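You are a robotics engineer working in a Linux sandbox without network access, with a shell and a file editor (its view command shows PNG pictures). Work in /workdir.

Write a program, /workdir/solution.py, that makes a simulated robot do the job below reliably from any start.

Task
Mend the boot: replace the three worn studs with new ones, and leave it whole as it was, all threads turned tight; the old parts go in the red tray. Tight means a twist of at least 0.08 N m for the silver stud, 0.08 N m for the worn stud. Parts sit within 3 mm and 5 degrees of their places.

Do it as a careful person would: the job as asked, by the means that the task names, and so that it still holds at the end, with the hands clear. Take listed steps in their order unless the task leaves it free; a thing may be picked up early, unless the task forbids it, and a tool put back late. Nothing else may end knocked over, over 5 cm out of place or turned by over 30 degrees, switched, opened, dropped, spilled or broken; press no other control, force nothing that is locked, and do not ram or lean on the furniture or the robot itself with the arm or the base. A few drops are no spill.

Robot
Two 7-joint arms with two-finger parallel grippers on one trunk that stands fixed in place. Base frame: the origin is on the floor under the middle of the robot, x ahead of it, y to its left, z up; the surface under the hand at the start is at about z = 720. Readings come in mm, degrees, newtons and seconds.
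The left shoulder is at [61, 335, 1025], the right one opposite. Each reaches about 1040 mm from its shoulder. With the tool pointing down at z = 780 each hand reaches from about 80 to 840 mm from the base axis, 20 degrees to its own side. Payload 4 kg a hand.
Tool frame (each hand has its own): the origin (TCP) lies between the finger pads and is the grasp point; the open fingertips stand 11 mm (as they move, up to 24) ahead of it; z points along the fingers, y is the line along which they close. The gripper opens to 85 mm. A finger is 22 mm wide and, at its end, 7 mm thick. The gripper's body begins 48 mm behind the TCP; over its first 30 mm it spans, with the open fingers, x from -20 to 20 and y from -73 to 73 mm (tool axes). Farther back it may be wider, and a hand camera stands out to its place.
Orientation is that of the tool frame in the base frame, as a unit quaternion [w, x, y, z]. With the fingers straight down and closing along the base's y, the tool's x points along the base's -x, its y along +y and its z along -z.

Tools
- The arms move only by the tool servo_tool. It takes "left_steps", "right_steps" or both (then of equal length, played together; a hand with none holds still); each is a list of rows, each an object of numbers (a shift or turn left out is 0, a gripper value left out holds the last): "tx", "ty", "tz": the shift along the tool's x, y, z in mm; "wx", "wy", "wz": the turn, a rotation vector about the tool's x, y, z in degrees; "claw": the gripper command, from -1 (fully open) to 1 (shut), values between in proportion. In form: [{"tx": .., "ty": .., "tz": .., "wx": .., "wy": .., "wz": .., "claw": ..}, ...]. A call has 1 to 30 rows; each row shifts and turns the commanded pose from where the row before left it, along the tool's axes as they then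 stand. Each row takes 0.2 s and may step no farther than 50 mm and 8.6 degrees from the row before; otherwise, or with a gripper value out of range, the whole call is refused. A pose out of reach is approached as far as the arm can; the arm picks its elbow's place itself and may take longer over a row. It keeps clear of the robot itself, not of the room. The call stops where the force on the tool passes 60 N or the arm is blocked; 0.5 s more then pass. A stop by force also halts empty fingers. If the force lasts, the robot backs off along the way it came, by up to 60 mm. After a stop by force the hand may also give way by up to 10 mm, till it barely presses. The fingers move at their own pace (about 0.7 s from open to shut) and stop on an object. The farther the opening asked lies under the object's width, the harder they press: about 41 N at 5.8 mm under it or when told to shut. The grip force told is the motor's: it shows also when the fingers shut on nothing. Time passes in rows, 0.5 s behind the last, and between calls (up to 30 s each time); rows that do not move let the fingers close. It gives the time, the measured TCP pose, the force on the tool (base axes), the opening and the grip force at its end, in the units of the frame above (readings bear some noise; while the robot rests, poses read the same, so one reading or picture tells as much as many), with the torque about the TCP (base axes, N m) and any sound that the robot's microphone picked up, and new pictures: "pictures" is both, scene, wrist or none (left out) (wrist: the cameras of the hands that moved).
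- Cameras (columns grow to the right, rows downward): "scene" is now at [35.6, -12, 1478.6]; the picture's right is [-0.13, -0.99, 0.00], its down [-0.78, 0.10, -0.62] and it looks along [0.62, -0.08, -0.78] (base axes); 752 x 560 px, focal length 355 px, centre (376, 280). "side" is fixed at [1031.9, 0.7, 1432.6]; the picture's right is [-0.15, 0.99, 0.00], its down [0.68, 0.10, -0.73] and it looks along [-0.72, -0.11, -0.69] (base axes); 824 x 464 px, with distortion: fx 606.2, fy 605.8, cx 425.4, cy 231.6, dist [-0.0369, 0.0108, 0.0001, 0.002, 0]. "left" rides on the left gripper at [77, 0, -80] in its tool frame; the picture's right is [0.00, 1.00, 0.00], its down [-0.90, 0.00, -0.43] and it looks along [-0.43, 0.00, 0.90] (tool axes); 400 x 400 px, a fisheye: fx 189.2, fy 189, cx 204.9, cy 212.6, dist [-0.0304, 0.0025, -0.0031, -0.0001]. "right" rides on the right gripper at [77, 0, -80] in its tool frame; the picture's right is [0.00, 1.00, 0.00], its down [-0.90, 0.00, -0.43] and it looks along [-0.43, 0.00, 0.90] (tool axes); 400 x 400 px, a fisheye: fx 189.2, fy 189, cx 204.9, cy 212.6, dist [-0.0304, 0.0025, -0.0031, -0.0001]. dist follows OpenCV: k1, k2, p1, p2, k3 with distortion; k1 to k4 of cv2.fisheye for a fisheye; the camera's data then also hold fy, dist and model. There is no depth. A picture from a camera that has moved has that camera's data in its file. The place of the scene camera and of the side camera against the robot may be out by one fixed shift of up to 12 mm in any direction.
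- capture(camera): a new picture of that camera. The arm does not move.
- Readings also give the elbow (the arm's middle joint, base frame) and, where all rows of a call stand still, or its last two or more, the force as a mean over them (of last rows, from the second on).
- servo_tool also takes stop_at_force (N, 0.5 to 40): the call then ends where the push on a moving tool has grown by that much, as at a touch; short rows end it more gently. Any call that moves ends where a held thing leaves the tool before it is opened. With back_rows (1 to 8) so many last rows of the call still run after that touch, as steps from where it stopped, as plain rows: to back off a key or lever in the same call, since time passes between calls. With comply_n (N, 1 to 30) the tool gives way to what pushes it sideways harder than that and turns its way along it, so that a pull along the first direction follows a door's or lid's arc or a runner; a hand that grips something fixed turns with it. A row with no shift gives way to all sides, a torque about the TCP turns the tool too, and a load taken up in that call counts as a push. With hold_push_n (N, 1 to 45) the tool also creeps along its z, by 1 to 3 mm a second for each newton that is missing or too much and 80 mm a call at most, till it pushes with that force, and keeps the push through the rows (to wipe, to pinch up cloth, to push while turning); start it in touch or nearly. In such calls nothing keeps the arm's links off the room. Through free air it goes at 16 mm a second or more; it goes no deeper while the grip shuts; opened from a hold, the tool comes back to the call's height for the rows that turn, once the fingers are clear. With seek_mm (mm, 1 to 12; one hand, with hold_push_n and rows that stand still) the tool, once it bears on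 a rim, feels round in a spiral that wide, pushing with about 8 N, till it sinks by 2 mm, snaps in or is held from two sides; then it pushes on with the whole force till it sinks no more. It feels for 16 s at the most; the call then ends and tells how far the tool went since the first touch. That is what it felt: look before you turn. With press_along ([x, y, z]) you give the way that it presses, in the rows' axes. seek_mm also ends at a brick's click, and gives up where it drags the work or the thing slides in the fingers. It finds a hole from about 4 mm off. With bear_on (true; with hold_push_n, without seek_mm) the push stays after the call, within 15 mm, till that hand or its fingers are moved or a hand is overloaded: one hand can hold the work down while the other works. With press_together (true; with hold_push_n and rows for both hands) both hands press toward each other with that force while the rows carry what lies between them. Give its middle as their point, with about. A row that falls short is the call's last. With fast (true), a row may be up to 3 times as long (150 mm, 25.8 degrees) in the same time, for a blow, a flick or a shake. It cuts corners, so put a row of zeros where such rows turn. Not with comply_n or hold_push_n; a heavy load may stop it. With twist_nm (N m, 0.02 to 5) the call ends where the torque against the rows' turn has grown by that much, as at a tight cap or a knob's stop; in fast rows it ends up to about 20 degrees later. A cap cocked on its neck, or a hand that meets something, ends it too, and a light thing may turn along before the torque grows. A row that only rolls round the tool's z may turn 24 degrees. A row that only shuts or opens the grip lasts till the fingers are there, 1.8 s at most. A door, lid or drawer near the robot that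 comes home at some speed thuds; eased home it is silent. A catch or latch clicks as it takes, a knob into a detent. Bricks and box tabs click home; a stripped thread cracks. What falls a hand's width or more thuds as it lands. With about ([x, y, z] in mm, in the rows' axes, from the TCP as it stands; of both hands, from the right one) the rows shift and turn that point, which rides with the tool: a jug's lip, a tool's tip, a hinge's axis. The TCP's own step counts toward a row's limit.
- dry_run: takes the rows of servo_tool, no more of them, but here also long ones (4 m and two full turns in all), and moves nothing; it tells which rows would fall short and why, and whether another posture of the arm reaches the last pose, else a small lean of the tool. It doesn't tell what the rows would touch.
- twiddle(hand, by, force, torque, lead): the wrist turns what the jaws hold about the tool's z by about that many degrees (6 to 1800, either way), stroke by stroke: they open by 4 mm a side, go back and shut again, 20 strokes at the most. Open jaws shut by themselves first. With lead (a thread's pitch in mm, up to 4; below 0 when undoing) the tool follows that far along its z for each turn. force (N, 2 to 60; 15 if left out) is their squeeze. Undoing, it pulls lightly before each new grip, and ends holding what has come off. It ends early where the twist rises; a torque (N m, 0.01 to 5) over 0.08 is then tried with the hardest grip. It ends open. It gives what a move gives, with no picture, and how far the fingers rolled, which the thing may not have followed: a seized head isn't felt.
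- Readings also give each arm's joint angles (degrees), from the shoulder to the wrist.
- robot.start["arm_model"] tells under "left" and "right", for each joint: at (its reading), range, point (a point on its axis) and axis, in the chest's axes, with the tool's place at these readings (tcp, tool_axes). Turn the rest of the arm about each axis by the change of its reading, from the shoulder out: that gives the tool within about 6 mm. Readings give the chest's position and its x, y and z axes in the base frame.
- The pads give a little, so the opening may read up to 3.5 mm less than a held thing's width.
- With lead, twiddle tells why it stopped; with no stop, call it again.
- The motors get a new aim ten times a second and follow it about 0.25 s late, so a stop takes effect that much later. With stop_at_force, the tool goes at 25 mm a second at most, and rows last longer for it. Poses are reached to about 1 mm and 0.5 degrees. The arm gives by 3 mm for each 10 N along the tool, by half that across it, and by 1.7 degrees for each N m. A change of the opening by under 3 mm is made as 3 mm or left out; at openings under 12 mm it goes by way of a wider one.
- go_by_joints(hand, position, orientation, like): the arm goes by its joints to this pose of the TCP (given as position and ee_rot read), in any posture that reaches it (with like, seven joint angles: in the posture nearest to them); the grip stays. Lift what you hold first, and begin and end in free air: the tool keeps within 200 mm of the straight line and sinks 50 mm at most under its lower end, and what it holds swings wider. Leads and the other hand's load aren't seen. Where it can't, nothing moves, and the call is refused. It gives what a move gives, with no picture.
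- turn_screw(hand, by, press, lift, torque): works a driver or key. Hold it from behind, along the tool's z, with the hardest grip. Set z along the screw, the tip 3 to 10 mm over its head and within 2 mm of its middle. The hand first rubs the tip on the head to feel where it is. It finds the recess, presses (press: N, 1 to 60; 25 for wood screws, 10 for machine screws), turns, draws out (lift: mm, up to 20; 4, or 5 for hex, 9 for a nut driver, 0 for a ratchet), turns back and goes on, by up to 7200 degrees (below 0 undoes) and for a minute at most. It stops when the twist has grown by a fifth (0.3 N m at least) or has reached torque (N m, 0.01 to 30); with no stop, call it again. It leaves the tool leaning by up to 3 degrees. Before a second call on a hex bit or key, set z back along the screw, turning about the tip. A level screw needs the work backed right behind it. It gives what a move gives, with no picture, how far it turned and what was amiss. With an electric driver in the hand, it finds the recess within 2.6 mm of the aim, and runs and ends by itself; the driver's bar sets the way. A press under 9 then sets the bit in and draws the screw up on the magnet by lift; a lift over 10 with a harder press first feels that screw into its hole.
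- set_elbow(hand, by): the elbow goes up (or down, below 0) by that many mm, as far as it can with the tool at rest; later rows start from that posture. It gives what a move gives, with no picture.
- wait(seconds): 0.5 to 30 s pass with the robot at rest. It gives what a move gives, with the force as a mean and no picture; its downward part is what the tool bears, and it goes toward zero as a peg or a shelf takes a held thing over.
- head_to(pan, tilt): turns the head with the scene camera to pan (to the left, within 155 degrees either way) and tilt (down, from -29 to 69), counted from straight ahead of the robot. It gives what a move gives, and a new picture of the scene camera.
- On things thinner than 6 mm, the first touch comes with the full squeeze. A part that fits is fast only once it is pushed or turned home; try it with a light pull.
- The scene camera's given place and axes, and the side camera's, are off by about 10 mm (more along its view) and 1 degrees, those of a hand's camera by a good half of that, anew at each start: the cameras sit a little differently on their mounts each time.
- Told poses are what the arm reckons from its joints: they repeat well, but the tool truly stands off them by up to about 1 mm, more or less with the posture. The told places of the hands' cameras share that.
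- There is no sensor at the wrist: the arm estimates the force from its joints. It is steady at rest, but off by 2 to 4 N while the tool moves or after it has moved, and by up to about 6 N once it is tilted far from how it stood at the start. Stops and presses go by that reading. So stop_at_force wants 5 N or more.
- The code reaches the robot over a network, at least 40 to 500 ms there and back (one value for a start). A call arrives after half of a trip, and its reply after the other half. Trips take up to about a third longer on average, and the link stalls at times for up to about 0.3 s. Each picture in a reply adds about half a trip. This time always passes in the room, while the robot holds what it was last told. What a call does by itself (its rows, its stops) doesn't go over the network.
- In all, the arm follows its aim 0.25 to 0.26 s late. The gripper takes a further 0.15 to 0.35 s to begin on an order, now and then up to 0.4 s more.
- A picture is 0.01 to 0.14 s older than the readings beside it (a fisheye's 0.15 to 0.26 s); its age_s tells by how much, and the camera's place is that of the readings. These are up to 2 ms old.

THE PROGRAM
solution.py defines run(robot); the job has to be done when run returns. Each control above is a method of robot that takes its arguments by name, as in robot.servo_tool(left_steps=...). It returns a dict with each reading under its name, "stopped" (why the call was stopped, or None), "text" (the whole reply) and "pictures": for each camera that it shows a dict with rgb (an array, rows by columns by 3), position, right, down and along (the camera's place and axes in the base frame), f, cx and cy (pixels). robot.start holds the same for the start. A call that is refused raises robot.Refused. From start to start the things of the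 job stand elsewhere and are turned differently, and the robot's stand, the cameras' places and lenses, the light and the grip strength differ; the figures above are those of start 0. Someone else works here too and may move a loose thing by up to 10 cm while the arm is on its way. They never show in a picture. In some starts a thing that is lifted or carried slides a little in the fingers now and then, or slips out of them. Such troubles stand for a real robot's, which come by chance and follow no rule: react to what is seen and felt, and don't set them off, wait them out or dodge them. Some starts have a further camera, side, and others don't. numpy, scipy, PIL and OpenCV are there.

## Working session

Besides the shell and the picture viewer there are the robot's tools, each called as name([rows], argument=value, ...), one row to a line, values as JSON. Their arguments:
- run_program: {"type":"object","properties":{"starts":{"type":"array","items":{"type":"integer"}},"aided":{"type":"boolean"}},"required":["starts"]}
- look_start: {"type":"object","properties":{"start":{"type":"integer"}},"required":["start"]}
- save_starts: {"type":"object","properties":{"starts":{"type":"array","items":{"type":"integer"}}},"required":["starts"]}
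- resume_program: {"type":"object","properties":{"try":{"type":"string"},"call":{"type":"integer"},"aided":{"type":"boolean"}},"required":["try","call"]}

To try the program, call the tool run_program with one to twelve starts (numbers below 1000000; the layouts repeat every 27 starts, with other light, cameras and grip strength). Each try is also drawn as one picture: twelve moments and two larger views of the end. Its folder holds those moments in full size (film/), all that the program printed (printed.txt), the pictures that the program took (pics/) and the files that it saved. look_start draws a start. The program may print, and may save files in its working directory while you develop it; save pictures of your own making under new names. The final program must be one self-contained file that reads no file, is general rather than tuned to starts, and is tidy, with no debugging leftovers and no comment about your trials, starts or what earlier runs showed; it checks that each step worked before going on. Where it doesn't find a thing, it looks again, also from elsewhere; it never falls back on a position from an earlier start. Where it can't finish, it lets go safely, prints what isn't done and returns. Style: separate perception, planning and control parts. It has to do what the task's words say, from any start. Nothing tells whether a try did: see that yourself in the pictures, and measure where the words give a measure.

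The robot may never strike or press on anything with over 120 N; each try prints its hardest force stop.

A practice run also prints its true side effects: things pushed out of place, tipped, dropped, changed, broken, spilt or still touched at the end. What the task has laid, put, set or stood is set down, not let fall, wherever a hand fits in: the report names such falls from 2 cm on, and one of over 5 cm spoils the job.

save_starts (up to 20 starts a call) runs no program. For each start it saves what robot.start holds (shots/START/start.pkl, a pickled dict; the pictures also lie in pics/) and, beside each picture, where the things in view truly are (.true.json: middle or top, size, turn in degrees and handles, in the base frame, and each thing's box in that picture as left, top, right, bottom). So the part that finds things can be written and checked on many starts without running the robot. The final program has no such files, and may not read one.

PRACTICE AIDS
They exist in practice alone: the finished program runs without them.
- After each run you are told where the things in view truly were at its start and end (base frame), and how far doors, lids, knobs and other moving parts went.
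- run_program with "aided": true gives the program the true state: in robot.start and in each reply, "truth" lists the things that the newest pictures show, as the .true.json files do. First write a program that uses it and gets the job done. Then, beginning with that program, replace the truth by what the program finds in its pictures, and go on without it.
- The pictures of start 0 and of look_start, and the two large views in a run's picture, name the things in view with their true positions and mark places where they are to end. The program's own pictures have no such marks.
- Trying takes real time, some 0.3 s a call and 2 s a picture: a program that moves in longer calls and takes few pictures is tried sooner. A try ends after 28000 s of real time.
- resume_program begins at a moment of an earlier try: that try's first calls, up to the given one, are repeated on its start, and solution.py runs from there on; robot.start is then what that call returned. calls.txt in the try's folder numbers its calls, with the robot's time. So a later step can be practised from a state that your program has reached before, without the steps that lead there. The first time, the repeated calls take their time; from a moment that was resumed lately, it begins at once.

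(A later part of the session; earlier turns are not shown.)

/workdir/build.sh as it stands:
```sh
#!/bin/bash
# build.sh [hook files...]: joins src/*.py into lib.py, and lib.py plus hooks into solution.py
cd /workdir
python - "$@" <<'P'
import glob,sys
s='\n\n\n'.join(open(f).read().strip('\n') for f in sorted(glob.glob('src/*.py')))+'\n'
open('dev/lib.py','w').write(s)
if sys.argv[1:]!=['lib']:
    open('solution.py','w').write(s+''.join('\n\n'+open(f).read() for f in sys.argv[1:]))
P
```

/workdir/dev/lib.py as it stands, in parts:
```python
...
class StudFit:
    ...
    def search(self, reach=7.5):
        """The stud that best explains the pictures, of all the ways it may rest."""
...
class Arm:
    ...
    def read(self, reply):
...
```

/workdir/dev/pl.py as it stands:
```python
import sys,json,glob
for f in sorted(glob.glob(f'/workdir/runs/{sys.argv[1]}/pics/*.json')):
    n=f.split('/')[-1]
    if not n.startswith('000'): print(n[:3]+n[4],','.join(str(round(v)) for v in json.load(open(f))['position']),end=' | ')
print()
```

View /workdir/runs/049_start123/film.png

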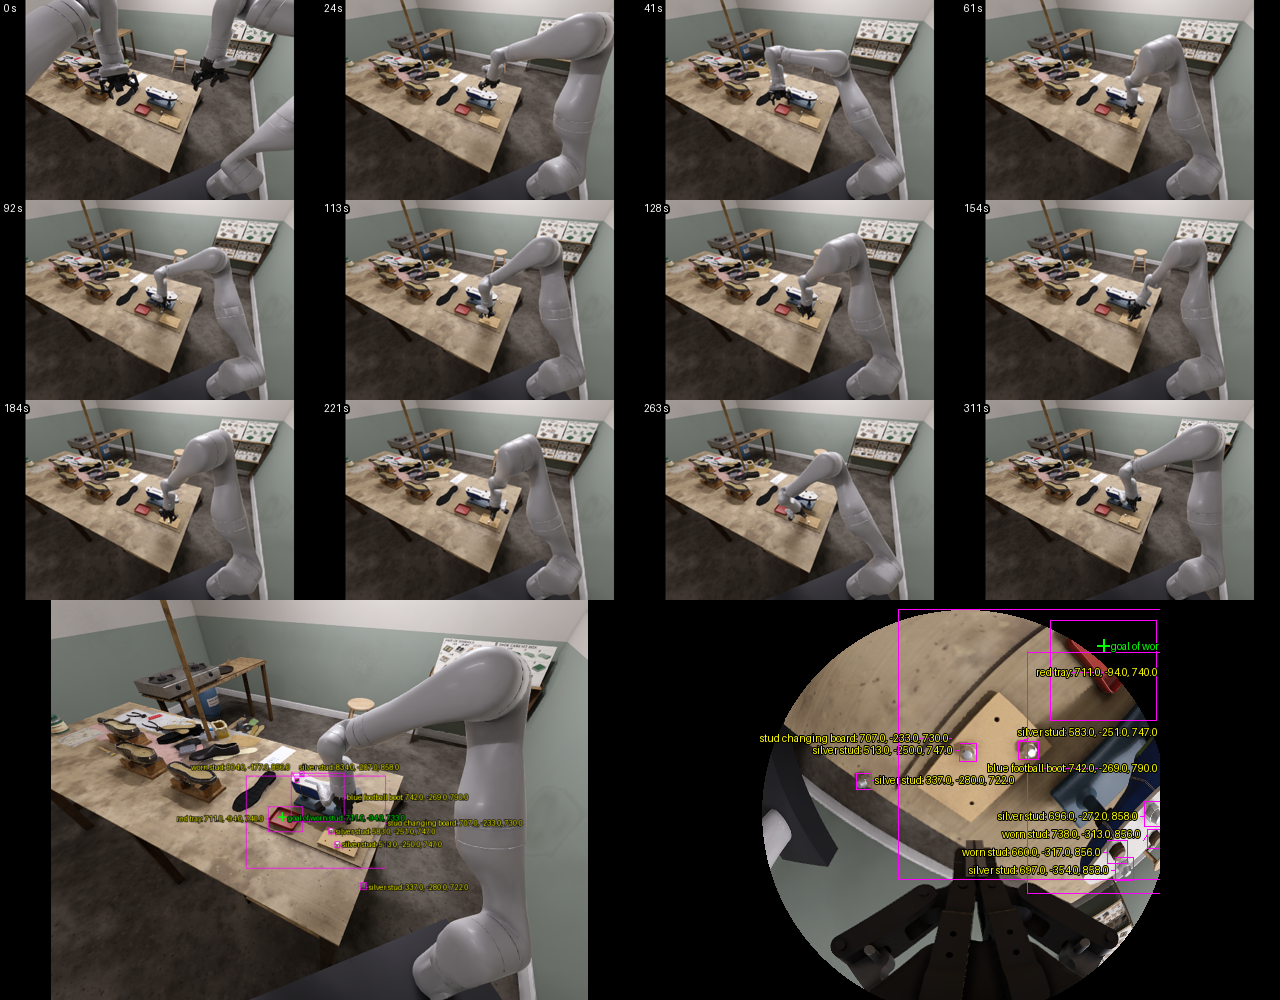

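```bash
cd /workdir && cat > dev/t_roll.py <<'P'
import glob,re,numpy as np
num=lambda s: np.array([float(v) for v in re.findall(r'-?\d+\.?\d*',s)])
for f in sorted(glob.glob('/workdir/runs/*/trace.txt')):
    L=open(f).read().split('\n')
    for i,l in enumerate(L):
        if 'held thing left' in l or l.startswith('## dropped'):
            if l.startswith('##'): at=num(l[l.rindex('['):]); prev=at; kind='rest'
            else:
                at=num(re.search(r't [\d.]+ (\[.*?\])',l).group(1)); kind='slip'
                prev=[num(m.group(1)) for k in L[:i] if (m:=re.search(r' t [\d.]+ (\[.*?\])',k))][-1]
            land=None
            for k in L[i+1:]:
                if k.startswith('  = examine'): land=num(re.search(r'\[.*?\]',k).group(0)); 
                if k.startswith('>> pick') and land is not None: break
            if land is None: continue
            d=(at-prev)[:2]; n=np.linalg.norm(d); u=d/n if n>20 else np.array([1,0.]); r=(land-at)[:2]
            print(f.split('/')[-2],kind,at.round(),'moved',round(n),'land',land.round(),'fall',round(at[2]-20-land[2]),'dist',round(np.linalg.norm(r)),'along',round(r@u))
P
python dev/t_roll.py | sort -k2,2 -s
```

```text
020_start11 rest [584. -44. 914.] moved 0 land [488.  13. 738.] fall 156 dist 112 along -96
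020_start12 rest [458.  92. 887.] moved 0 land [459.  94. 737.] fall 130 dist 2 along 1
020_start13 rest [584. -45. 914.] moved 0 land [ 572. -207.  738.] fall 156 dist 163 along -12
020_start14 rest [ 641. -105.  917.] moved 0 land [509.  64. 737.] fall 160 dist 215 along -132
020_start17 rest [ 641. -107.  914.] moved 0 land [ 460. -182.  739.] fall 155 dist 196 along -180
020_start19 rest [448.   2. 888.] moved 0 land [ 441. -107.  729.] fall 139 dist 109 along -7
020_start20 rest [ 552. -142.  918.] moved 0 land [ 551. -143.  752.] fall 146 dist 1 along -1
020_start22 rest [ 582. -277.  913.] moved 0 land [ 491. -234.  737.] fall 156 dist 101 along -91
020_start23 rest [452. -16. 887.] moved 0 land [447.  19. 728.] fall 139 dist 36 along -5
020_start8 rest [525.  40. 914.] moved 0 land [529.  40. 737.] fall 157 dist 4 along 4
020_start9 rest [ 648. -332.  919.] moved 0 land [ 666. -380.  738.] fall 161 dist 51 along 18
021_start24 rest [ 631. -518.  912.] moved 0 land [ 679. -281.  737.] fall 155 dist 242 along 48
021_start24 rest [ 668. -451.  911.] moved 0 land [ 679. -281.  737.] fall 154 dist 171 along 11
021_start24 rest [ 710. -335.  918.] moved 0 land [ 730. -252.  749.] fall 149 dist 85 along 20
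021_start24 rest [ 682. -303.  918.] moved 0 land [ 730. -252.  749.] fall 149 dist 70 along 48
021_start25 rest [459. 139. 836.] moved 0 land [568.  52. 736.] fall 80 dist 139 along 109
021_start25 rest [459. 139. 835.] moved 0 land [568.  52. 736.] fall 79 dist 139 along 109
021_start25 rest [460. 138. 835.] moved 0 land [568.  52. 736.] fall 79 dist 138 along 108
021_start25 rest [574.  16. 912.] moved 0 land [568.  52. 736.] fall 156 dist 37 along -6
021_start25 rest [460. 138. 830.] moved 0 land [568.  52. 736.] fall 74 dist 138 along 108
021_start25 rest [460. 140. 835.] moved 0 land [568.  52. 736.] fall 79 dist 139 along 108
021_start26 rest [460. 140. 912.] moved 0 land [563. 108. 738.] fall 154 dist 108 along 103
021_start26 rest [647. 135. 918.] moved 0 land [519. -89. 750.] fall 148 dist 258 along -128
021_start26 rest [579.  51. 918.] moved 0 land [519. -89. 750.] fall 148 dist 153 along -60
021_start26 rest [ 510. -151.  918.] moved 0 land [660.  10. 859.] fall 39 dist 220 along 150
021_start26 rest [695.  -5. 918.] moved 0 land [660.  10. 859.] fall 39 dist 38 along -35
021_start28 rest [454.  93. 836.] moved 0 land [517. -24. 738.] fall 78 dist 133 along 63
021_start28 rest [499.  66. 912.] moved 0 land [517. -24. 738.] fall 154 dist 92 along 18
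021_start28 rest [548.  -5. 912.] moved 0 land [517. -24. 738.] fall 154 dist 37 along -31
021_start28 rest [663. -31. 912.] moved 0 land [517. -24. 738.] fall 154 dist 147 along -146
021_start28 rest [454.  93. 912.] moved 0 land [517. -24. 738.] fall 154 dist 133 along 63
021_start28 rest [590.  91. 912.] moved 0 land [517. -24. 738.] fall 154 dist 136 along -73
021_start28 rest [478.  69. 912.] moved 0 land [517. -24. 738.] fall 154 dist 101 along 39
021_start28 rest [608.  23. 918.] moved 0 land [ 581. -212.  738.] fall 160 dist 237 along -27
021_start28 rest [ 595. -154.  918.] moved 0 land [600. -51. 739.] fall 159 dist 103 along 5
021_start28 rest [615. -72. 917.] moved 0 land [600. -51. 739.] fall 158 dist 25 along -15
021_start31 rest [484.   0. 912.] moved 0 land [ 521. -206.  737.] fall 155 dist 209 along 37
021_start31 rest [554.   7. 913.] moved 0 land [ 521. -206.  737.] fall 156 dist 215 along -33
021_start31 rest [449.  13. 912.] moved 0 land [ 521. -206.  737.] fall 155 dist 230 along 72
021_start31 rest [449.  15. 912.] moved 0 land [ 521. -206.  737.] fall 155 dist 232 along 72
021_start31 rest [454.  12. 831.] moved 0 land [ 521. -206.  737.] fall 74 dist 228 along 67
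021_start31 rest [367. -59. 913.] moved 0 land [ 521. -206.  737.] fall 156 dist 212 along 154
021_start31 rest [566. -62. 917.] moved 0 land [ 516. -138.  749.] fall 148 dist 91 along -50
021_start31 rest [648. 136. 917.] moved 0 land [ 516. -138.  749.] fall 148 dist 304 along -132
021_start31 rest [ 540. -114.  919.] moved 0 land [ 516. -138.  749.] fall 150 dist 34 along -24
021_start32 rest [592.  90. 912.] moved 0 land [ 576. -152.  737.] fall 155 dist 243 along -16
021_start32 rest [456.  92. 886.] moved 0 land [ 576. -152.  737.] fall 129 dist 272 along 120
021_start32 rest [458.  92. 835.] moved 0 land [ 576. -152.  737.] fall 78 dist 271 along 118
021_start32 rest [456.  92. 835.] moved 0 land [ 576. -152.  737.] fall 78 dist 272 along 120
021_start32 rest [619.  -6. 912.] moved 0 land [ 576. -152.  737.] fall 155 dist 152 along -43
021_start32 rest [537.   4. 910.] moved 0 land [ 576. -152.  737.] fall 153 dist 161 along 39
021_start32 rest [ 604. -123.  918.] moved 0 land [598. -98. 737.] fall 161 dist 26 along -6
021_start37 rest [607. -71. 913.] moved 0 land [532. -57. 738.] fall 155 dist 76 along -74
021_start37 rest [458.  90. 837.] moved 0 land [532. -57. 738.] fall 79 dist 165 along 74
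021_start37 rest [456.  91. 887.] moved 0 land [532. -57. 738.] fall 129 dist 167 along 76
021_start37 rest [456.  92. 887.] moved 0 land [532. -57. 738.] fall 129 dist 168 along 76
021_start37 rest [ 541. -216.  919.] moved 0 land [758.  10. 738.] fall 161 dist 313 along 217
021_start37 rest [ 490. -166.  889.] moved 0 land [758.  10. 738.] fall 131 dist 321 along 268
021_start37 rest [610.  19. 918.] moved 0 land [758.  10. 738.] fall 160 dist 148 along 148
021_start37 rest [ 636. -109.  919.] moved 0 land [758.  10. 738.] fall 161 dist 170 along 122
021_start37 rest [ 553. -197.  908.] moved 0 land [ 497. -165.  750.] fall 138 dist 64 along -56
021_start37 rest [ 540. -116.  888.] moved 0 land [ 497. -165.  750.] fall 118 dist 65 along -43
021_start37 rest [629.  51. 918.] moved 0 land [ 497. -165.  750.] fall 148 dist 253 along -132
021_start37 rest [ 490. -166.  918.] moved 0 land [ 497. -165.  750.] fall 148 dist 7 along 7
021_start45 rest [ 643. -505.  912.] moved 0 land [ 673. -320.  738.] fall 154 dist 188 along 30
021_start45 rest [ 634. -516.  912.] moved 0 land [ 673. -320.  738.] fall 154 dist 200 along 39
021_start45 rest [ 680. -414.  919.] moved 0 land [ 705. -443.  738.] fall 161 dist 38 along 25
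021_start57 rest [ 646. -396.  914.] moved 0 land [ 708. -374.  740.] fall 154 dist 65 along 62
021_start57 rest [ 662. -386.  914.] moved 0 land [ 708. -374.  740.] fall 154 dist 47 along 46
021_start57 rest [ 668. -320.  920.] moved 0 land [ 646. -188.  740.] fall 160 dist 134 along -22
021_start57 rest [ 717. -304.  920.] moved 0 land [ 646. -188.  740.] fall 160 dist 136 along -71
021_start61 rest [495.   2. 861.] moved 0 land [ 484. -249.  730.] fall 111 dist 251 along -11
021_start61 rest [587. -57. 912.] moved 0 land [ 484. -249.  730.] fall 162 dist 217 along -103
021_start61 rest [495.   2. 886.] moved 0 land [ 484. -249.  730.] fall 136 dist 251 along -11
021_start61 rest [507. -12. 912.] moved 0 land [ 484. -249.  730.] fall 162 dist 238 along -23
021_start61 rest [ 592. -104.  912.] moved 0 land [ 484. -249.  730.] fall 162 dist 180 along -108
021_start61 rest [531. -37. 912.] moved 0 land [ 484. -249.  730.] fall 162 dist 217 along -47
021_start61 rest [692. -12. 918.] moved 0 land [ 736. -336.  737.] fall 161 dist 327 along 44
021_start61 rest [ 633. -230.  917.] moved 0 land [ 736. -336.  737.] fall 160 dist 148 along 103
021_start61 rest [692. -12. 918.] moved 0 land [ 736. -336.  737.] fall 161 dist 327 along 44
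021_start83 rest [549.  49. 912.] moved 0 land [ 583. -176.  738.] fall 154 dist 227 along 34
021_start83 rest [453.  10. 836.] moved 0 land [ 583. -176.  738.] fall 78 dist 227 along 130
021_start83 rest [453.  10. 836.] moved 0 land [ 583. -176.  738.] fall 78 dist 227 along 130
021_start83 rest [496.  -0. 913.] moved 0 land [ 583. -176.  738.] fall 156 dist 196 along 87
021_start83 rest [ 490. -164.  918.] moved 0 land [ 460. -193.  739.] fall 159 dist 41 along -30
021_start83 rest [ 508. -181.  918.] moved 0 land [ 460. -193.  739.] fall 159 dist 49 along -48
021_start96 rest [ 628. -125.  861.] moved 0 land [ 673. -191.  738.] fall 104 dist 79 along 45
021_start96 rest [ 628. -125.  887.] moved 0 land [ 673. -191.  738.] fall 130 dist 79 along 45
023_start112 rest [561. -34. 913.] moved 0 land [604.  42. 738.] fall 155 dist 87 along 43
023_start113 rest [435. 187. 887.] moved 0 land [437. 182. 728.] fall 139 dist 6 along 2
023_start114 rest [ 594. -389.  919.] moved 0 land [ 603. -388.  862.] fall 37 dist 9 along 9
023_start115 rest [ 630. -209.  918.] moved 0 land [ 629. -209.  740.] fall 158 dist 1 along -1
023_start117 rest [ 588. -379.  918.] moved 0 land [ 712. -497.  738.] fall 160 dist 171 along 124
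023_start119 rest [549.  -8. 912.] moved 0 land [549. -10. 738.] fall 154 dist 2 along 0
023_start120 rest [ 641. -107.  913.] moved 0 land [ 641. -107.  861.] fall 32 dist 0 along 0
023_start122 rest [ 640. -109.  917.] moved 0 land [671. -68. 860.] fall 37 dist 51 along 31
023_start123 rest [ 570. -280.  918.] moved 0 land [ 568. -275.  750.] fall 148 dist 6 along -2
019_start58 slip [603. -59. 917.] moved 125 land [574. -73. 738.] fall 159 dist 33 along -33
019_start64 slip [526. -94. 792.] moved 37 land [ 577. -244.  738.] fall 34 dist 159 along 139
020_start13 slip [ 578. -116.  919.] moved 99 land [ 577. -197.  738.] fall 161 dist 82 along -42
020_start22 slip [ 502. -325.  791.] moved 38 land [ 756. -344.  738.] fall 33 dist 255 along -141
021_start24 slip [ 610. -405.  926.] moved 130 land [ 679. -281.  737.] fall 170 dist 143 along 128
021_start28 slip [ 540. -214.  827.] moved 335 land [ 581. -212.  738.] fall 70 dist 41 along -6
021_start45 slip [ 599. -519.  927.] moved 17 land [ 673. -320.  738.] fall 169 dist 212 along 74
021_start83 slip [599.  79. 783.] moved 4 land [ 583. -176.  738.] fall 25 dist 255 along -16
021_start96 slip [ 769. -238.  913.] moved 69 land [ 673. -191.  738.] fall 155 dist 108 along -3
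021_start96 slip [ 767. -210.  912.] moved 40 land [ 673. -191.  738.] fall 154 dist 96 along 51
022_start107 slip [511. -29. 791.] moved 98 land [509. -29. 740.] fall 31 dist 2 along -1
022_start111 slip [ 756. -341.  791.] moved 57 land [ 769. -328.  750.] fall 21 dist 18 along -5
023_start114 slip [ 726. -294.  792.] moved 4 land [ 749. -494.  739.] fall 33 dist 202 along 24
023_start118 slip [517.  28. 914.] moved 184 land [544. -78. 738.] fall 155 dist 109 along -96
024_start13 slip [663. -57. 947.] moved 22 land [562.   1. 738.] fall 189 dist 117 along -116
029_start22 slip [ 545. -303.  901.] moved 41 land [ 594. -337.  738.] fall 144 dist 59 along 8
029_start22 slip [ 510. -383.  792.] moved 27 land [ 581. -250.  739.] fall 32 dist 150 along 112
032_start3 slip [ 657. -418.  778.] moved 7 land [ 648. -409.  738.] fall 20 dist 12 along -8
```

```bash
cd /workdir && head -5 runs/027_start152/printed.txt; grep -n go_by runs/027_start152/calls.txt | head -8; python dev/pl.py 027_start152 | cut -c1-1500
```

```text
Setback: the stud slipped out of the fingers.
Setback: the stud slipped out of the fingers.
Setback: the new stud is not where it was seen.
Setback: the new stud is not where it was seen.
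Setback: the new stud is not where it was seen.
2:2 9.3 s go_by_joints
4:4 18.3 s go_by_joints
53:53 125.7 s go_by_joints
110:110 248.1 s go_by_joints
415:415 1026.7 s go_by_joints
442:442 1088.4 s go_by_joints
467:467 1150.3 s go_by_joints
494:494 1213.6 s go_by_joints
008r 609,-53,1080 | 011r 609,-43,1080 | 013r 756,136,1030 | 015r 753,-58,1030 | 018r 725,-249,1030 | 020r 475,-259,1030 | 023r 480,-62,1030 | 025r 487,130,1030 | 028r 392,118,1030 | 030r 386,-135,1031 | 033r 470,-131,906 | 035r 536,-118,906 | 038r 559,-181,906 | 040r 502,-214,905 | 049r 472,-216,878 | 051r 507,-144,877 | 054r 432,-122,878 | 057r 518,-116,868 | 071r 609,-42,1079 | 073r 757,136,1028 | 075r 753,-57,1030 | 078r 726,-249,1030 | 080r 476,-259,1030 | 082r 481,-62,1030 | 085r 487,130,1030 | 087r 393,119,1030 | 090r 386,-135,1030 | 093r 514,121,880 | 095r 604,124,880 | 098r 598,99,880 | 102r 505,142,852 | 117r 496,-91,889 | 119r 569,-137,889 | 121r 492,-90,893 | 139r 608,-42,1083 | 141r 757,90,1031 | 143r 752,-102,1031 | 145r 726,-294,1030 | 147r 476,-305,1030 | 149r 482,-108,1029 | 152r 487,86,1030 | 154r 392,74,1030 | 156r 387,-181,1030 | 159r 606,-139,879 | 161r 646,-208,878 | 163r 559,-258,880 | 165r 570,-260,864 | 178r 554,-104,893 | 180r 537,-188,894 | 182r 487,-96,894 | 201r 515,-161,887 | 203r 527,-77,887 | 205r 680,-70,991 | 208r 657,-158,992 | 244r 510,70,916 | 246r 518,183,880 | 250r 518,183,840 | 253r 676,-69,993 | 256r 656,-157,992 | 258r 514,-161,887 | 260r 526,-77,888 | 317r 470,-225,878 | 319r 507,-156,878 | 322r 432,-130,879 | 324r 532,-174,865 | 335r 558,-221,889 | 337r 532,-140,889 | 340r 500,-141,893 | 362r 536,-194,887 | 365r 503,-116,887 | 367r 699,2,992 | 369r 736,-80,992 | 401r 512,66,916 | 403r 519,114,879 | 407r 520,115,840 | 410r 700,0,992 |
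```

```bash
cd /workdir && ls && ./build.sh && cp -r src src_v50 && cp solution.py /tmp/clean50.py && wc solution.py && diff /tmp/clean43.py solution.py; python -c "import ast;ast.parse(open('/workdir/solution.py').read())"
```

```text
build.sh
dev
m1.png
m2.png
pics
runs
shots
solution.py
src
src_v19
src_v21
src_v22
src_v24
src_v25
src_v26
src_v28
src_v33
src_v43
start0
summ.py
  2274  12916 106954 solution.py
1312c1312
<     return (bench.on_block(stud.middle) and abs(stud.tilt - 90) < 10
---
>     return (all(bench.on_block(stud.middle + end * stud.pose.z) for end in (-16, 16)) and abs(stud.tilt - 90) < 10
1507c1507
<     def settle(self, pose, within=0.5):
---
>     def settle(self, pose):
1510c1510
<             if length(shift) < within and length(turn) < 0.6:
---
>             if length(shift) < 0.5 and length(turn) < 0.6:
1570a1571,1572
> OVERLAP = 5.7       # how far leaning fingertips go on from a lying stud's shoulder to take its hexagon
> PUSH = 3.0          # how far the stud may be from where it was seen, and so how far they push it
1614c1616
<     """Brings the fingertips just over the top that they should nearly touch at this pose; returns how much higher."""
---
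>     """Brings the fingertips just over the top that they should nearly touch at this pose."""
1621d1622
<     return rise
1625c1626
<     """Takes a lying stud's hexagon with the leaning fingertips, and tells whether they caught it.
---
>     """Takes a lying stud's hexagon with the leaning fingertips; returns how far from `pose` they have it.
1627c1628,1629
<     Tips that fall short would shoot the stud off, so they first try it gently from a little farther back.
---
>     Tips that fall short of the hexagon shoot the stud off, and tips that go too far cover its pin. So they first
>     close round the cone and push the stud along by its shoulder, which brings that to a known place.
1629,1634c1631,1636
<     arm.settle(pose.shifted(-1.2 * level(azimuth(pose.z))), 0.25)
<     arm.play([FLATS + 0.5, None, None, None])
<     if not FLATS + 1.5 < arm.gap < CORNERS + 1:
<         return False
<     arm.play([CORNERS + 6])
<     arm.settle(pose, 0.25)
---
>     ahead = level(azimuth(pose.z))
>     skim_down(arm, pose.shifted(-(OVERLAP + PUSH) * ahead))
>     arm.move([2 * CONE['new'][1] + 1, None, *arm.line(arm.aim.shifted(2 * PUSH * ahead), 1.5), None])
>     grasp = arm.pose.shifted(OVERLAP * ahead)
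>     arm.move([CORNERS + 7, None, grasp, None])
>     arm.settle(grasp)
1636c1638
<     return True
---
>     return arm.pose.p - pose.p
2057,2070d2058
<     def grip_leaning(self, stud):
<         """Grips a stud that lies flat on the block, with the hand leaning over its cone."""
<         rig, arm, ground = self.rig, self.arm, self.bench.block.p[2]
<         for farther in (0, 1.2, 2.4):
<             rig.go(raising_grasp(stud.pose, ground).shifted(25 * UP), RAISE_OPENING, stud.middle)
<             stud = rig.still_there(stud)
<             grasp = raising_grasp(stud.pose.shifted(-farther * stud.pose.z), ground)
<             rise = skim_down(arm, grasp)
<             if take_lying(arm, grasp.shifted(rise * UP)):
<                 self.gripped(Stud.at('new', resting('new', stud.middle, azimuth(-arm.pose.z), 90, ground + rise)))
<                 return
<             let_go(arm, RAISE_OPENING)
<         raise Trouble('the fingertips do not catch the stud')
< 
2073,2074c2061,2065
<         rig, arm = self.rig, self.arm
<         self.grip_leaning(stud)
---
>         rig, arm, ground = self.rig, self.arm, self.bench.block.p[2]
>         rig.go(raising_grasp(stud.pose, ground).shifted(25 * UP), RAISE_OPENING, stud.middle)
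>         stud = rig.still_there(stud)
>         moved = take_lying(arm, raising_grasp(stud.pose, ground))
>         self.gripped(Stud.at('new', resting('new', stud.middle, azimuth(-arm.pose.z), 90, ground).shifted(moved)))
```

run_program(starts=[196,197,198,199,200,201,202,203,204,205,206,207])

```text
start 196: the program ran to its end; ended at 1327 s after 515 calls; force stops 0; side effects: none; picture: runs/050_start196/film.png
truly, at the start (base frame, mm): silver stud middle [737.0, -336.0, 737.0], turned 177.0 degrees; silver stud middle [736.0, -7.0, 858.0], turned -90.0 degrees; silver stud middle [684.0, -150.0, 858.0], turned -90.0 degrees; silver stud middle [648.0, -386.0, 728.0], turned 178.0 degrees; silver stud middle [485.0, -248.0, 730.0], turned 176.0 degrees; silver stud middle [743.0, -207.0, 858.0], turned -90.0 degrees; worn stud middle [694.0, -7.0, 856.0], turned -90.0 degrees; worn stud middle [743.0, -150.0, 856.0], turned -90.0 degrees; worn stud middle [691.0, -207.0, 856.0], turned -90.0 degrees; stud tray top [565.0, 55.0, 733.0], turned -90.0 degrees; red tray middle [565.0, 55.0, 740.0], turned -90.0 degrees
truly, at the end (base frame, mm): silver stud middle [689.0, -208.0, 858.0], turned -86.0 degrees; silver stud middle [733.0, -8.0, 858.0], turned -90.0 degrees; silver stud middle [682.0, -152.0, 858.0], turned -90.0 degrees; silver stud middle [691.0, -8.0, 858.0], turned -69.0 degrees; silver stud middle [741.0, -151.0, 858.0], turned 99.0 degrees; silver stud middle [741.0, -208.0, 858.0], turned -90.0 degrees; worn stud middle [566.0, 55.0, 741.0], turned -116.0 degrees; worn stud middle [564.0, 20.0, 742.0], turned 180.0 degrees; worn stud middle [563.0, 88.0, 742.0], turned -180.0 degrees; stud tray top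 [564.0, 55.0, 733.0], turned -90.0 degrees; lasted black shoe middle [565.0, 490.0, 786.0], turned -90.0 degrees; soling cradle middle [565.0, 490.0, 754.0], turned -90.0 degrees; brown leather quarter middle [710.0, 703.0, 721.0], turned 90.0 degrees

start 197: the program ran to its end; ended at 1345 s after 521 calls; force stops 0; side effects: none; picture: runs/050_start197/film.png
truly, at the start (base frame, mm): silver stud middle [479.0, -266.0, 738.0], turned -77.0 degrees; silver stud middle [686.0, 93.0, 858.0], turned -90.0 degrees; silver stud middle [634.0, -50.0, 858.0], turned -90.0 degrees; silver stud middle [758.0, -164.0, 737.0], turned 150.0 degrees; silver stud middle [478.0, -58.0, 738.0], turned -8.0 degrees; silver stud middle [693.0, -107.0, 858.0], turned -90.0 degrees; worn stud middle [644.0, 93.0, 856.0], turned -90.0 degrees; worn stud middle [693.0, -50.0, 856.0], turned -90.0 degrees; worn stud middle [641.0, -107.0, 856.0], turned -90.0 degrees; stud tray top [515.0, 155.0, 733.0], turned -90.0 degrees; red tray middle [515.0, 155.0, 740.0], turned -90.0 degrees; blue football boot middle [665.0, -15.0, 790.0], turned -90.0 degrees; stud changing board middle [615.0, -15.0, 730.0], turned -90.0 degrees; new rubber outsole middle [620.0, 320.0, 731.0], turned -180.0 degrees
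truly, at the end (base frame, mm): silver stud middle [644.0, 93.0, 858.0], turned 62.0 degrees; silver stud middle [686.0, 93.0, 858.0], turned -90.0 degrees; silver stud middle [634.0, -50.0, 858.0], turned -90.0 degrees; silver stud middle [693.0, -50.0, 858.0], turned 108.0 degrees; silver stud middle [640.0, -107.0, 858.0], turned 105.0 degrees; silver stud middle [692.0, -107.0, 858.0], turned -90.0 degrees; worn stud middle [514.0, 153.0, 742.0], turned -1.0 degrees; worn stud middle [514.0, 121.0, 742.0], turned -180.0 degrees; worn stud middle [514.0, 189.0, 742.0], turned 1.0 degrees; stud tray top [515.0, 155.0, 733.0], turned -90.0 degrees; lasted black shoe middle [515.0, 590.0, 786.0], turned -90.0 degrees; soling cradle middle [515.0, 590.0, 754.0], turned -90.0 degrees; new rubber outsole middle [620.0, 320.0, 731.0], turned -180.0 degrees
Setback: the stud slipped out of the fingers.

start 198: the program ran to its end; ended at 1287 s after 488 calls; force stops 0; side effects: none; picture: runs/050_start198/film.png
truly, at the start (base frame, mm): silver stud middle [475.0, -571.0, 737.0], turned 124.0 degrees; silver stud middle [564.0, -543.0, 858.0], turned 90.0 degrees; silver stud middle [616.0, -400.0, 858.0], turned 90.0 degrees; silver stud middle [674.0, -350.0, 737.0], turned 49.0 degrees; silver stud middle [712.0, -496.0, 737.0], turned -131.0 degrees; silver stud middle [557.0, -343.0, 858.0], turned 90.0 degrees; worn stud middle [606.0, -543.0, 856.0], turned 90.0 degrees; worn stud middle [557.0, -400.0, 856.0], turned 90.0 degrees; worn stud middle [609.0, -343.0, 856.0], turned 90.0 degrees; stud tray top [735.0, -605.0, 733.0], turned 90.0 degrees; blue football boot middle [585.0, -435.0, 790.0], turned 90.0 degrees
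truly, at the end (base frame, mm): silver stud middle [607.0, -546.0, 858.0], turned 63.0 degrees; silver stud middle [565.0, -546.0, 858.0], turned 90.0 degrees; silver stud middle [617.0, -403.0, 858.0], turned 90.0 degrees; silver stud middle [558.0, -403.0, 858.0], turned 77.0 degrees; silver stud middle [610.0, -346.0, 858.0], turned 84.0 degrees; silver stud middle [558.0, -346.0, 858.0], turned 90.0 degrees; worn stud middle [754.0, -624.0, 741.0], turned -90.0 degrees; worn stud middle [737.0, -573.0, 742.0], turned 180.0 degrees; worn stud middle [718.0, -624.0, 742.0], turned -90.0 degrees; stud tray top [736.0, -606.0, 733.0], turned 90.0 degrees; blue football boot middle [586.0, -438.0, 790.0], turned 90.0 degrees; stud changing board middle [636.0, -436.0, 730.0], turned 90.0 degrees; red tray middle [736.0, -606.0, 740.0], turned 90.0 degrees; new rubber outsole middle [630.0, -770.0, 731.0], turned 0.0 degrees
Setback: the new stud is not where it was seen.

start 199: the program ran to its end; ended at 1462 s after 539 calls; force stops 0; side effects: none; picture: runs/050_start199/film.png
truly, at the start (base frame, mm): silver stud middle [532.0, -55.0, 737.0], turned 61.0 degrees; silver stud middle [686.0, 93.0, 858.0], turned -90.0 degrees; silver stud middle [634.0, -50.0, 858.0], turned -90.0 degrees; silver stud middle [757.0, 11.0, 737.0], turned 81.0 degrees; silver stud middle [576.0, -245.0, 737.0], turned -31.0 degrees; silver stud middle [693.0, -107.0, 858.0], turned -90.0 degrees; worn stud middle [644.0, 93.0, 856.0], turned -90.0 degrees; worn stud middle [693.0, -50.0, 856.0], turned -90.0 degrees; worn stud middle [641.0, -107.0, 856.0], turned -90.0 degrees; stud tray top [515.0, 155.0, 733.0], turned -90.0 degrees; red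 tray middle [515.0, 155.0, 740.0], turned -90.0 degrees; blue football boot middle [665.0, -15.0, 790.0], turned -90.0 degrees; stud changing board middle [615.0, -15.0, 730.0], turned -90.0 degrees; new rubber outsole middle [620.0, 320.0, 731.0], turned -180.0 degrees
truly, at the end (base frame, mm): silver stud middle [643.0, -106.0, 858.0], turned 106.0 degrees; silver stud middle [687.0, 94.0, 858.0], turned -90.0 degrees; silver stud middle [636.0, -49.0, 858.0], turned -90.0 degrees; silver stud middle [645.0, 94.0, 858.0], turned -59.0 degrees; silver stud middle [695.0, -49.0, 858.0], turned 109.0 degrees; silver stud middle [695.0, -106.0, 858.0], turned -90.0 degrees; worn stud middle [515.0, 154.0, 742.0], turned 0.0 degrees; worn stud middle [516.0, 123.0, 742.0], turned -179.0 degrees; worn stud middle [516.0, 191.0, 742.0], turned -180.0 degrees; stud tray top [515.0, 156.0, 733.0], turned -90.0 degrees; lasted black shoe middle [515.0, 590.0, 786.0], turned -90.0 degrees; soling cradle middle [515.0, 590.0, 754.0], turned -90.0 degrees; new rubber outsole middle [620.0, 320.0, 731.0], turned -180.0 degrees
Setback: the new stud is not where it was seen.

start 200: the program ran to its end; ended at 1311 s after 491 calls; force stops 0; side effects: none; picture: runs/050_start200/film.png
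truly, at the start (base frame, mm): silver stud middle [570.0, -286.0, 729.0], turned 171.0 degrees; silver stud middle [686.0, 93.0, 858.0], turned -90.0 degrees; silver stud middle [634.0, -50.0, 858.0], turned -90.0 degrees; silver stud middle [576.0, -123.0, 737.0], turned 11.0 degrees; silver stud middle [487.0, 12.0, 737.0], turned -2.0 degrees; silver stud middle [693.0, -107.0, 858.0], turned -90.0 degrees; worn stud middle [644.0, 93.0, 856.0], turned -90.0 degrees; worn stud middle [693.0, -50.0, 856.0], turned -90.0 degrees; worn stud middle [641.0, -107.0, 856.0], turned -90.0 degrees; stud tray top [515.0, 155.0, 733.0], turned -90.0 degrees; red tray middle [515.0, 155.0, 740.0], turned -90.0 degrees; blue football boot middle [665.0, -15.0, 790.0], turned -90.0 degrees; stud changing board middle [615.0, -15.0, 730.0], turned -90.0 degrees; new rubber outsole middle [620.0, 320.0, 731.0], turned -180.0 degrees
truly, at the end (base frame, mm): silver stud middle [644.0, 94.0, 858.0], turned -179.0 degrees; silver stud middle [686.0, 94.0, 858.0], turned -90.0 degrees; silver stud middle [633.0, -49.0, 858.0], turned -90.0 degrees; silver stud middle [640.0, -106.0, 858.0], turned -74.0 degrees; silver stud middle [692.0, -49.0, 858.0], turned 107.0 degrees; silver stud middle [692.0, -106.0, 858.0], turned -90.0 degrees; worn stud middle [514.0, 154.0, 742.0], turned 0.0 degrees; worn stud middle [514.0, 124.0, 742.0], turned 180.0 degrees; worn stud middle [515.0, 191.0, 742.0], turned -180.0 degrees; stud tray top [515.0, 156.0, 733.0], turned -90.0 degrees; lasted black shoe middle [515.0, 590.0, 786.0], turned -90.0 degrees; soling cradle middle [515.0, 590.0, 754.0], turned -90.0 degrees; new rubber outsole middle [620.0, 320.0, 731.0], turned -180.0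 degrees

start 201: the program ran to its end; ended at 1291 s after 510 calls; force stops 0; side effects: none; picture: runs/050_start201/film.png
truly, at the start (base frame, mm): silver stud middle [745.0, -187.0, 737.0], turned -156.0 degrees; silver stud middle [686.0, 93.0, 858.0], turned -90.0 degrees; silver stud middle [634.0, -50.0, 858.0], turned -90.0 degrees; silver stud middle [452.0, -111.0, 737.0], turned -72.0 degrees; silver stud middle [549.0, 37.0, 737.0], turned 156.0 degrees; silver stud middle [693.0, -107.0, 858.0], turned -90.0 degrees; worn stud middle [644.0, 93.0, 856.0], turned -90.0 degrees; worn stud middle [693.0, -50.0, 856.0], turned -90.0 degrees; worn stud middle [641.0, -107.0, 856.0], turned -90.0 degrees; stud tray top [515.0, 155.0, 733.0], turned -90.0 degrees; red tray middle [515.0, 155.0, 740.0], turned -90.0 degrees; blue football boot middle [665.0, -15.0, 790.0], turned -90.0 degrees
truly, at the end (base frame, mm): silver stud middle [644.0, 93.0, 858.0], turned 121.0 degrees; silver stud middle [686.0, 92.0, 858.0], turned -90.0 degrees; silver stud middle [633.0, -50.0, 858.0], turned -90.0 degrees; silver stud middle [692.0, -51.0, 858.0], turned -73.0 degrees; silver stud middle [640.0, -107.0, 858.0], turned -76.0 degrees; silver stud middle [692.0, -108.0, 858.0], turned -90.0 degrees; worn stud middle [515.0, 154.0, 742.0], turned -1.0 degrees; worn stud middle [515.0, 119.0, 742.0], turned -180.0 degrees; worn stud middle [515.0, 187.0, 742.0], turned 180.0 degrees; stud tray top [515.0, 155.0, 733.0], turned -90.0 degrees; lasted black shoe middle [515.0, 590.0, 786.0], turned -90.0 degrees; soling cradle middle [515.0, 590.0, 754.0], turned -90.0 degrees; new rubber outsole middle [620.0, 320.0, 731.0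], turned -180.0 degrees
Setback: the new stud is not where it was seen.

start 202: the program ran to its end; ended at 1477 s after 646 calls; force stops 0; side effects: none; picture: runs/050_start202/film.png
truly, at the start (base frame, mm): silver stud middle [560.0, 1.0, 737.0], turned 48.0 degrees; silver stud middle [686.0, 93.0, 858.0], turned -90.0 degrees; silver stud middle [634.0, -50.0, 858.0], turned -90.0 degrees; silver stud middle [537.0, -56.0, 737.0], turned -18.0 degrees; silver stud middle [576.0, -196.0, 737.0], turned 72.0 degrees; silver stud middle [693.0, -107.0, 858.0], turned -90.0 degrees; worn stud middle [644.0, 93.0, 856.0], turned -90.0 degrees; worn stud middle [693.0, -50.0, 856.0], turned -90.0 degrees; worn stud middle [641.0, -107.0, 856.0], turned -90.0 degrees; stud tray top [515.0, 155.0, 733.0], turned -90.0 degrees; red tray middle [515.0, 155.0, 740.0], turned -90.0 degrees; blue football boot middle [665.0, -15.0, 790.0], turned -90.0 degrees; stud changing board middle [615.0, -15.0, 730.0], turned -90.0 degrees; new rubber outsole middle [620.0, 320.0, 731.0], turned -180.0 degrees
truly, at the end (base frame, mm): silver stud middle [640.0, -107.0, 858.0], turned -75.0 degrees; silver stud middle [686.0, 92.0, 858.0], turned -90.0 degrees; silver stud middle [633.0, -50.0, 858.0], turned -90.0 degrees; silver stud middle [692.0, -51.0, 858.0], turned -72.0 degrees; silver stud middle [644.0, 93.0, 858.0], turned 61.0 degrees; silver stud middle [692.0, -108.0, 858.0], turned -90.0 degrees; worn stud middle [514.0, 156.0, 742.0], turned 0.0 degrees; worn stud middle [516.0, 120.0, 742.0], turned -180.0 degrees; worn stud middle [515.0, 188.0, 742.0], turned 180.0 degrees; stud tray top [515.0, 155.0, 733.0], turned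 -90.0 degrees; lasted black shoe middle [515.0, 590.0, 786.0], turned -90.0 degrees; soling cradle middle [515.0, 590.0, 754.0], turned -90.0 degrees; new rubber outsole middle [620.0, 320.0, 731.0], turned -180.0 degrees
Setback: the new stud will not stand in the block.

start 203: the program ran to its end; ended at 1405 s after 555 calls; force stops 0; side effects: none; picture: runs/050_start203/film.png
truly, at the start (base frame, mm): silver stud middle [509.0, -293.0, 729.0], turned -18.0 degrees; silver stud middle [686.0, 93.0, 858.0], turned -90.0 degrees; silver stud middle [634.0, -50.0, 858.0], turned -90.0 degrees; silver stud middle [510.0, 64.0, 737.0], turned 57.0 degrees; silver stud middle [563.0, -80.0, 738.0], turned 46.0 degrees; silver stud middle [693.0, -107.0, 858.0], turned -90.0 degrees; worn stud middle [644.0, 93.0, 856.0], turned -90.0 degrees; worn stud middle [693.0, -50.0, 856.0], turned -90.0 degrees; worn stud middle [641.0, -107.0, 856.0], turned -90.0 degrees; stud tray top [515.0, 155.0, 733.0], turned -90.0 degrees; red tray middle [515.0, 155.0, 740.0], turned -90.0 degrees; new rubber outsole middle [620.0, 320.0, 731.0], turned -180.0 degrees; blue football boot middle [665.0, -15.0, 790.0], turned -90.0 degrees; stud changing board middle [615.0, -15.0, 730.0], turned -90.0 degrees
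truly, at the end (base frame, mm): silver stud middle [644.0, 95.0, 858.0], turned -178.0 degrees; silver stud middle [686.0, 95.0, 858.0], turned -90.0 degrees; silver stud middle [634.0, -48.0, 858.0], turned -90.0 degrees; silver stud middle [693.0, -48.0, 858.0], turned 108.0 degrees; silver stud middle [640.0, -105.0, 858.0], turned -90.0 degrees; silver stud middle [692.0, -105.0, 858.0], turned -90.0 degrees; worn stud middle [516.0, 155.0, 742.0], turned 0.0 degrees; worn stud middle [515.0, 123.0, 742.0], turned 180.0 degrees; worn stud middle [515.0, 191.0, 742.0], turned 180.0 degrees; stud tray top [515.0, 156.0, 733.0], turned -90.0 degrees; lasted black shoe middle [515.0, 590.0, 786.0], turned -90.0 degrees; soling cradle middle [515.0, 590.0, 754.0], turned -90.0 degrees; new rubber outsole middle [620.0, 320.0, 731.0], turned -180.0 degrees
Setback: the new stud is not where it was seen.

start 204: the program ran to its end; ended at 1286 s after 546 calls; force stops 0; side effects: none; picture: runs/050_start204/film.png
truly, at the start (base frame, mm): silver stud middle [629.0, -235.0, 737.0], turned 140.0 degrees; silver stud middle [834.0, -207.0, 858.0], turned -135.0 degrees; silver stud middle [696.0, -272.0, 858.0], turned -135.0 degrees; silver stud middle [677.0, -440.0, 737.0], turned -54.0 degrees; silver stud middle [721.0, -423.0, 737.0], turned 171.0 degrees; silver stud middle [697.0, -354.0, 858.0], turned -135.0 degrees; worn stud middle [804.0, -177.0, 856.0], turned -135.0 degrees; worn stud middle [738.0, -313.0, 856.0], turned -135.0 degrees; worn stud middle [660.0, -317.0, 856.0], turned -135.0 degrees; stud tray top [711.0, -94.0, 733.0], turned -133.0 degrees
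truly, at the end (base frame, mm): silver stud middle [662.0, -320.0, 858.0], turned 85.0 degrees; silver stud middle [835.0, -210.0, 858.0], turned -135.0 degrees; silver stud middle [697.0, -274.0, 858.0], turned -135.0 degrees; silver stud middle [805.0, -180.0, 858.0], turned 65.0 degrees; silver stud middle [739.0, -316.0, 858.0], turned 85.0 degrees; silver stud middle [699.0, -356.0, 858.0], turned -135.0 degrees; worn stud middle [713.0, -96.0, 741.0], turned 137.0 degrees; worn stud middle [689.0, -120.0, 742.0], turned 76.0 degrees; worn stud middle [736.0, -70.0, 742.0], turned 76.0 degrees; stud tray top [711.0, -95.0, 733.0], turned -133.0 degrees; blue football boot middle [744.0, -271.0, 790.0], turned -135.0 degrees

start 205: the program ran to its end; ended at 1766 s after 734 calls; force stops 0; side effects: none; picture: runs/050_start205/film.png
truly, at the start (base frame, mm): silver stud middle [533.0, -273.0, 737.0], turned 110.0 degrees; silver stud middle [686.0, 93.0, 858.0], turned -90.0 degrees; silver stud middle [634.0, -50.0, 858.0], turned -90.0 degrees; silver stud middle [628.0, -187.0, 737.0], turned 26.0 degrees; silver stud middle [459.0, -209.0, 737.0], turned -152.0 degrees; silver stud middle [693.0, -107.0, 858.0], turned -90.0 degrees; worn stud middle [644.0, 93.0, 856.0], turned -90.0 degrees; worn stud middle [693.0, -50.0, 856.0], turned -90.0 degrees; worn stud middle [641.0, -107.0, 856.0], turned -90.0 degrees; stud tray top [515.0, 155.0, 733.0], turned -90.0 degrees; red tray middle [515.0, 155.0, 740.0], turned -90.0 degrees; blue football boot middle [665.0, -15.0, 790.0], turned -90.0 degrees
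truly, at the end (base frame, mm): silver stud middle [644.0, 93.0, 858.0], turned 121.0 degrees; silver stud middle [686.0, 94.0, 858.0], turned -90.0 degrees; silver stud middle [636.0, -50.0, 858.0], turned -90.0 degrees; silver stud middle [643.0, -107.0, 858.0], turned 106.0 degrees; silver stud middle [695.0, -49.0, 858.0], turned 108.0 degrees; silver stud middle [695.0, -106.0, 858.0], turned -90.0 degrees; worn stud middle [515.0, 154.0, 742.0], turned 0.0 degrees; worn stud middle [517.0, 122.0, 742.0], turned 180.0 degrees; worn stud middle [517.0, 190.0, 742.0], turned -180.0 degrees; stud tray top [515.0, 155.0, 733.0], turned -90.0 degrees; lasted black shoe middle [515.0, 590.0, 786.0], turned -90.0 degrees; soling cradle middle [515.0, 590.0, 754.0], turned -90.0 degrees; new rubber outsole middle [620.0, 320.0, 731.0], turned -180.0 degrees
Setback: the stud slipped out of the fingers.
Setback: a stud has left its socket.
Setback: the stud slipped out of the fingers.
Setback: a stud has left its socket.

start 206: the program ran to its end; ended at 1270 s after 512 calls; force stops 0; side effects: none; picture: runs/050_start206/film.png
truly, at the start (base frame, mm): silver stud middle [590.0, 115.0, 737.0], turned 162.0 degrees; silver stud middle [686.0, 93.0, 858.0], turned -90.0 degrees; silver stud middle [634.0, -50.0, 858.0], turned -90.0 degrees; silver stud middle [459.0, -165.0, 738.0], turned 58.0 degrees; silver stud middle [594.0, -189.0, 737.0], turned -110.0 degrees; silver stud middle [693.0, -107.0, 858.0], turned -90.0 degrees; worn stud middle [644.0, 93.0, 856.0], turned -90.0 degrees; worn stud middle [693.0, -50.0, 856.0], turned -90.0 degrees; worn stud middle [641.0, -107.0, 856.0], turned -90.0 degrees; stud tray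 top [517.0, 73.0, 733.0], turned -90.0 degrees; red tray middle [517.0, 73.0, 740.0], turned -90.0 degrees; blue football boot middle [665.0, -15.0, 790.0], turned -90.0 degrees; stud changing board middle [615.0, -15.0, 730.0], turned -90.0 degrees; new rubber outsole middle [620.0, 320.0, 731.0], turned -180.0 degrees
truly, at the end (base frame, mm): silver stud middle [643.0, 94.0, 858.0], turned -58.0 degrees; silver stud middle [685.0, 94.0, 858.0], turned -90.0 degrees; silver stud middle [633.0, -49.0, 858.0], turned -90.0 degrees; silver stud middle [692.0, -49.0, 858.0], turned -72.0 degrees; silver stud middle [641.0, -106.0, 858.0], turned -74.0 degrees; silver stud middle [693.0, -106.0, 858.0], turned -90.0 degrees; worn stud middle [516.0, 74.0, 742.0], turned 0.0 degrees; worn stud middle [518.0, 38.0, 742.0], turned 180.0 degrees; worn stud middle [518.0, 106.0, 742.0], turned 180.0 degrees; stud tray top [517.0, 73.0, 733.0], turned -90.0 degrees; lasted black shoe middle [515.0, 590.0, 786.0], turned -90.0 degrees; soling cradle middle [515.0, 590.0, 754.0], turned -90.0 degrees; new rubber outsole middle [620.0, 320.0, 731.0], turned -180.0 degrees

start 207: the program ran to its end; ended at 1511 s after 630 calls; force stops 0; side effects: none; picture: runs/050_start207/film.png
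truly, at the start (base frame, mm): silver stud middle [496.0, -325.0, 737.0], turned -51.0 degrees; silver stud middle [564.0, -543.0, 858.0], turned 90.0 degrees; silver stud middle [616.0, -400.0, 858.0], turned 90.0 degrees; silver stud middle [672.0, -321.0, 737.0], turned -132.0 degrees; silver stud middle [704.0, -444.0, 737.0], turned 143.0 degrees; silver stud middle [557.0, -343.0, 858.0], turned 90.0 degrees; worn stud middle [606.0, -543.0, 856.0], turned 90.0 degrees; worn stud middle [557.0, -400.0, 856.0], turned 90.0 degrees; worn stud middle [609.0, -343.0, 856.0], turned 90.0 degrees; stud tray top [725.0, -544.0, 733.0], turned 172.0 degrees; blue football boot middle [585.0, -435.0, 790.0], turned 90.0 degrees
truly, at the end (base frame, mm): silver stud middle [612.0, -341.0, 858.0], turned 84.0 degrees; silver stud middle [566.0, -541.0, 858.0], turned 90.0 degrees; silver stud middle [618.0, -398.0, 858.0], turned 90.0 degrees; silver stud middle [559.0, -398.0, 858.0], turned 77.0 degrees; silver stud middle [608.0, -541.0, 858.0], turned -56.0 degrees; silver stud middle [560.0, -341.0, 858.0], turned 90.0 degrees; worn stud middle [745.0, -527.0, 742.0], turned 172.0 degrees; worn stud middle [693.0, -537.0, 742.0], turned -99.0 degrees; worn stud middle [740.0, -563.0, 742.0], turned 171.0 degrees; stud tray top [726.0, -544.0, 733.0], turned 172.0 degrees; blue football boot middle [587.0, -433.0, 790.0], turned 90.0 degrees; stud changing board middle [636.0, -434.0, 730.0], turned 90.0 degrees; red tray middle [726.0, -544.0, 740.0], turned 172.0 degrees; new rubber outsole middle [630.0, -770.0, 731.0], turned 0.0 degrees
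Setback: the stud slipped out of the fingers.
Setback: the stud slipped out of the fingers.
Setback: a stud has left its socket.
Setback: the new stud is not where it was seen.
```

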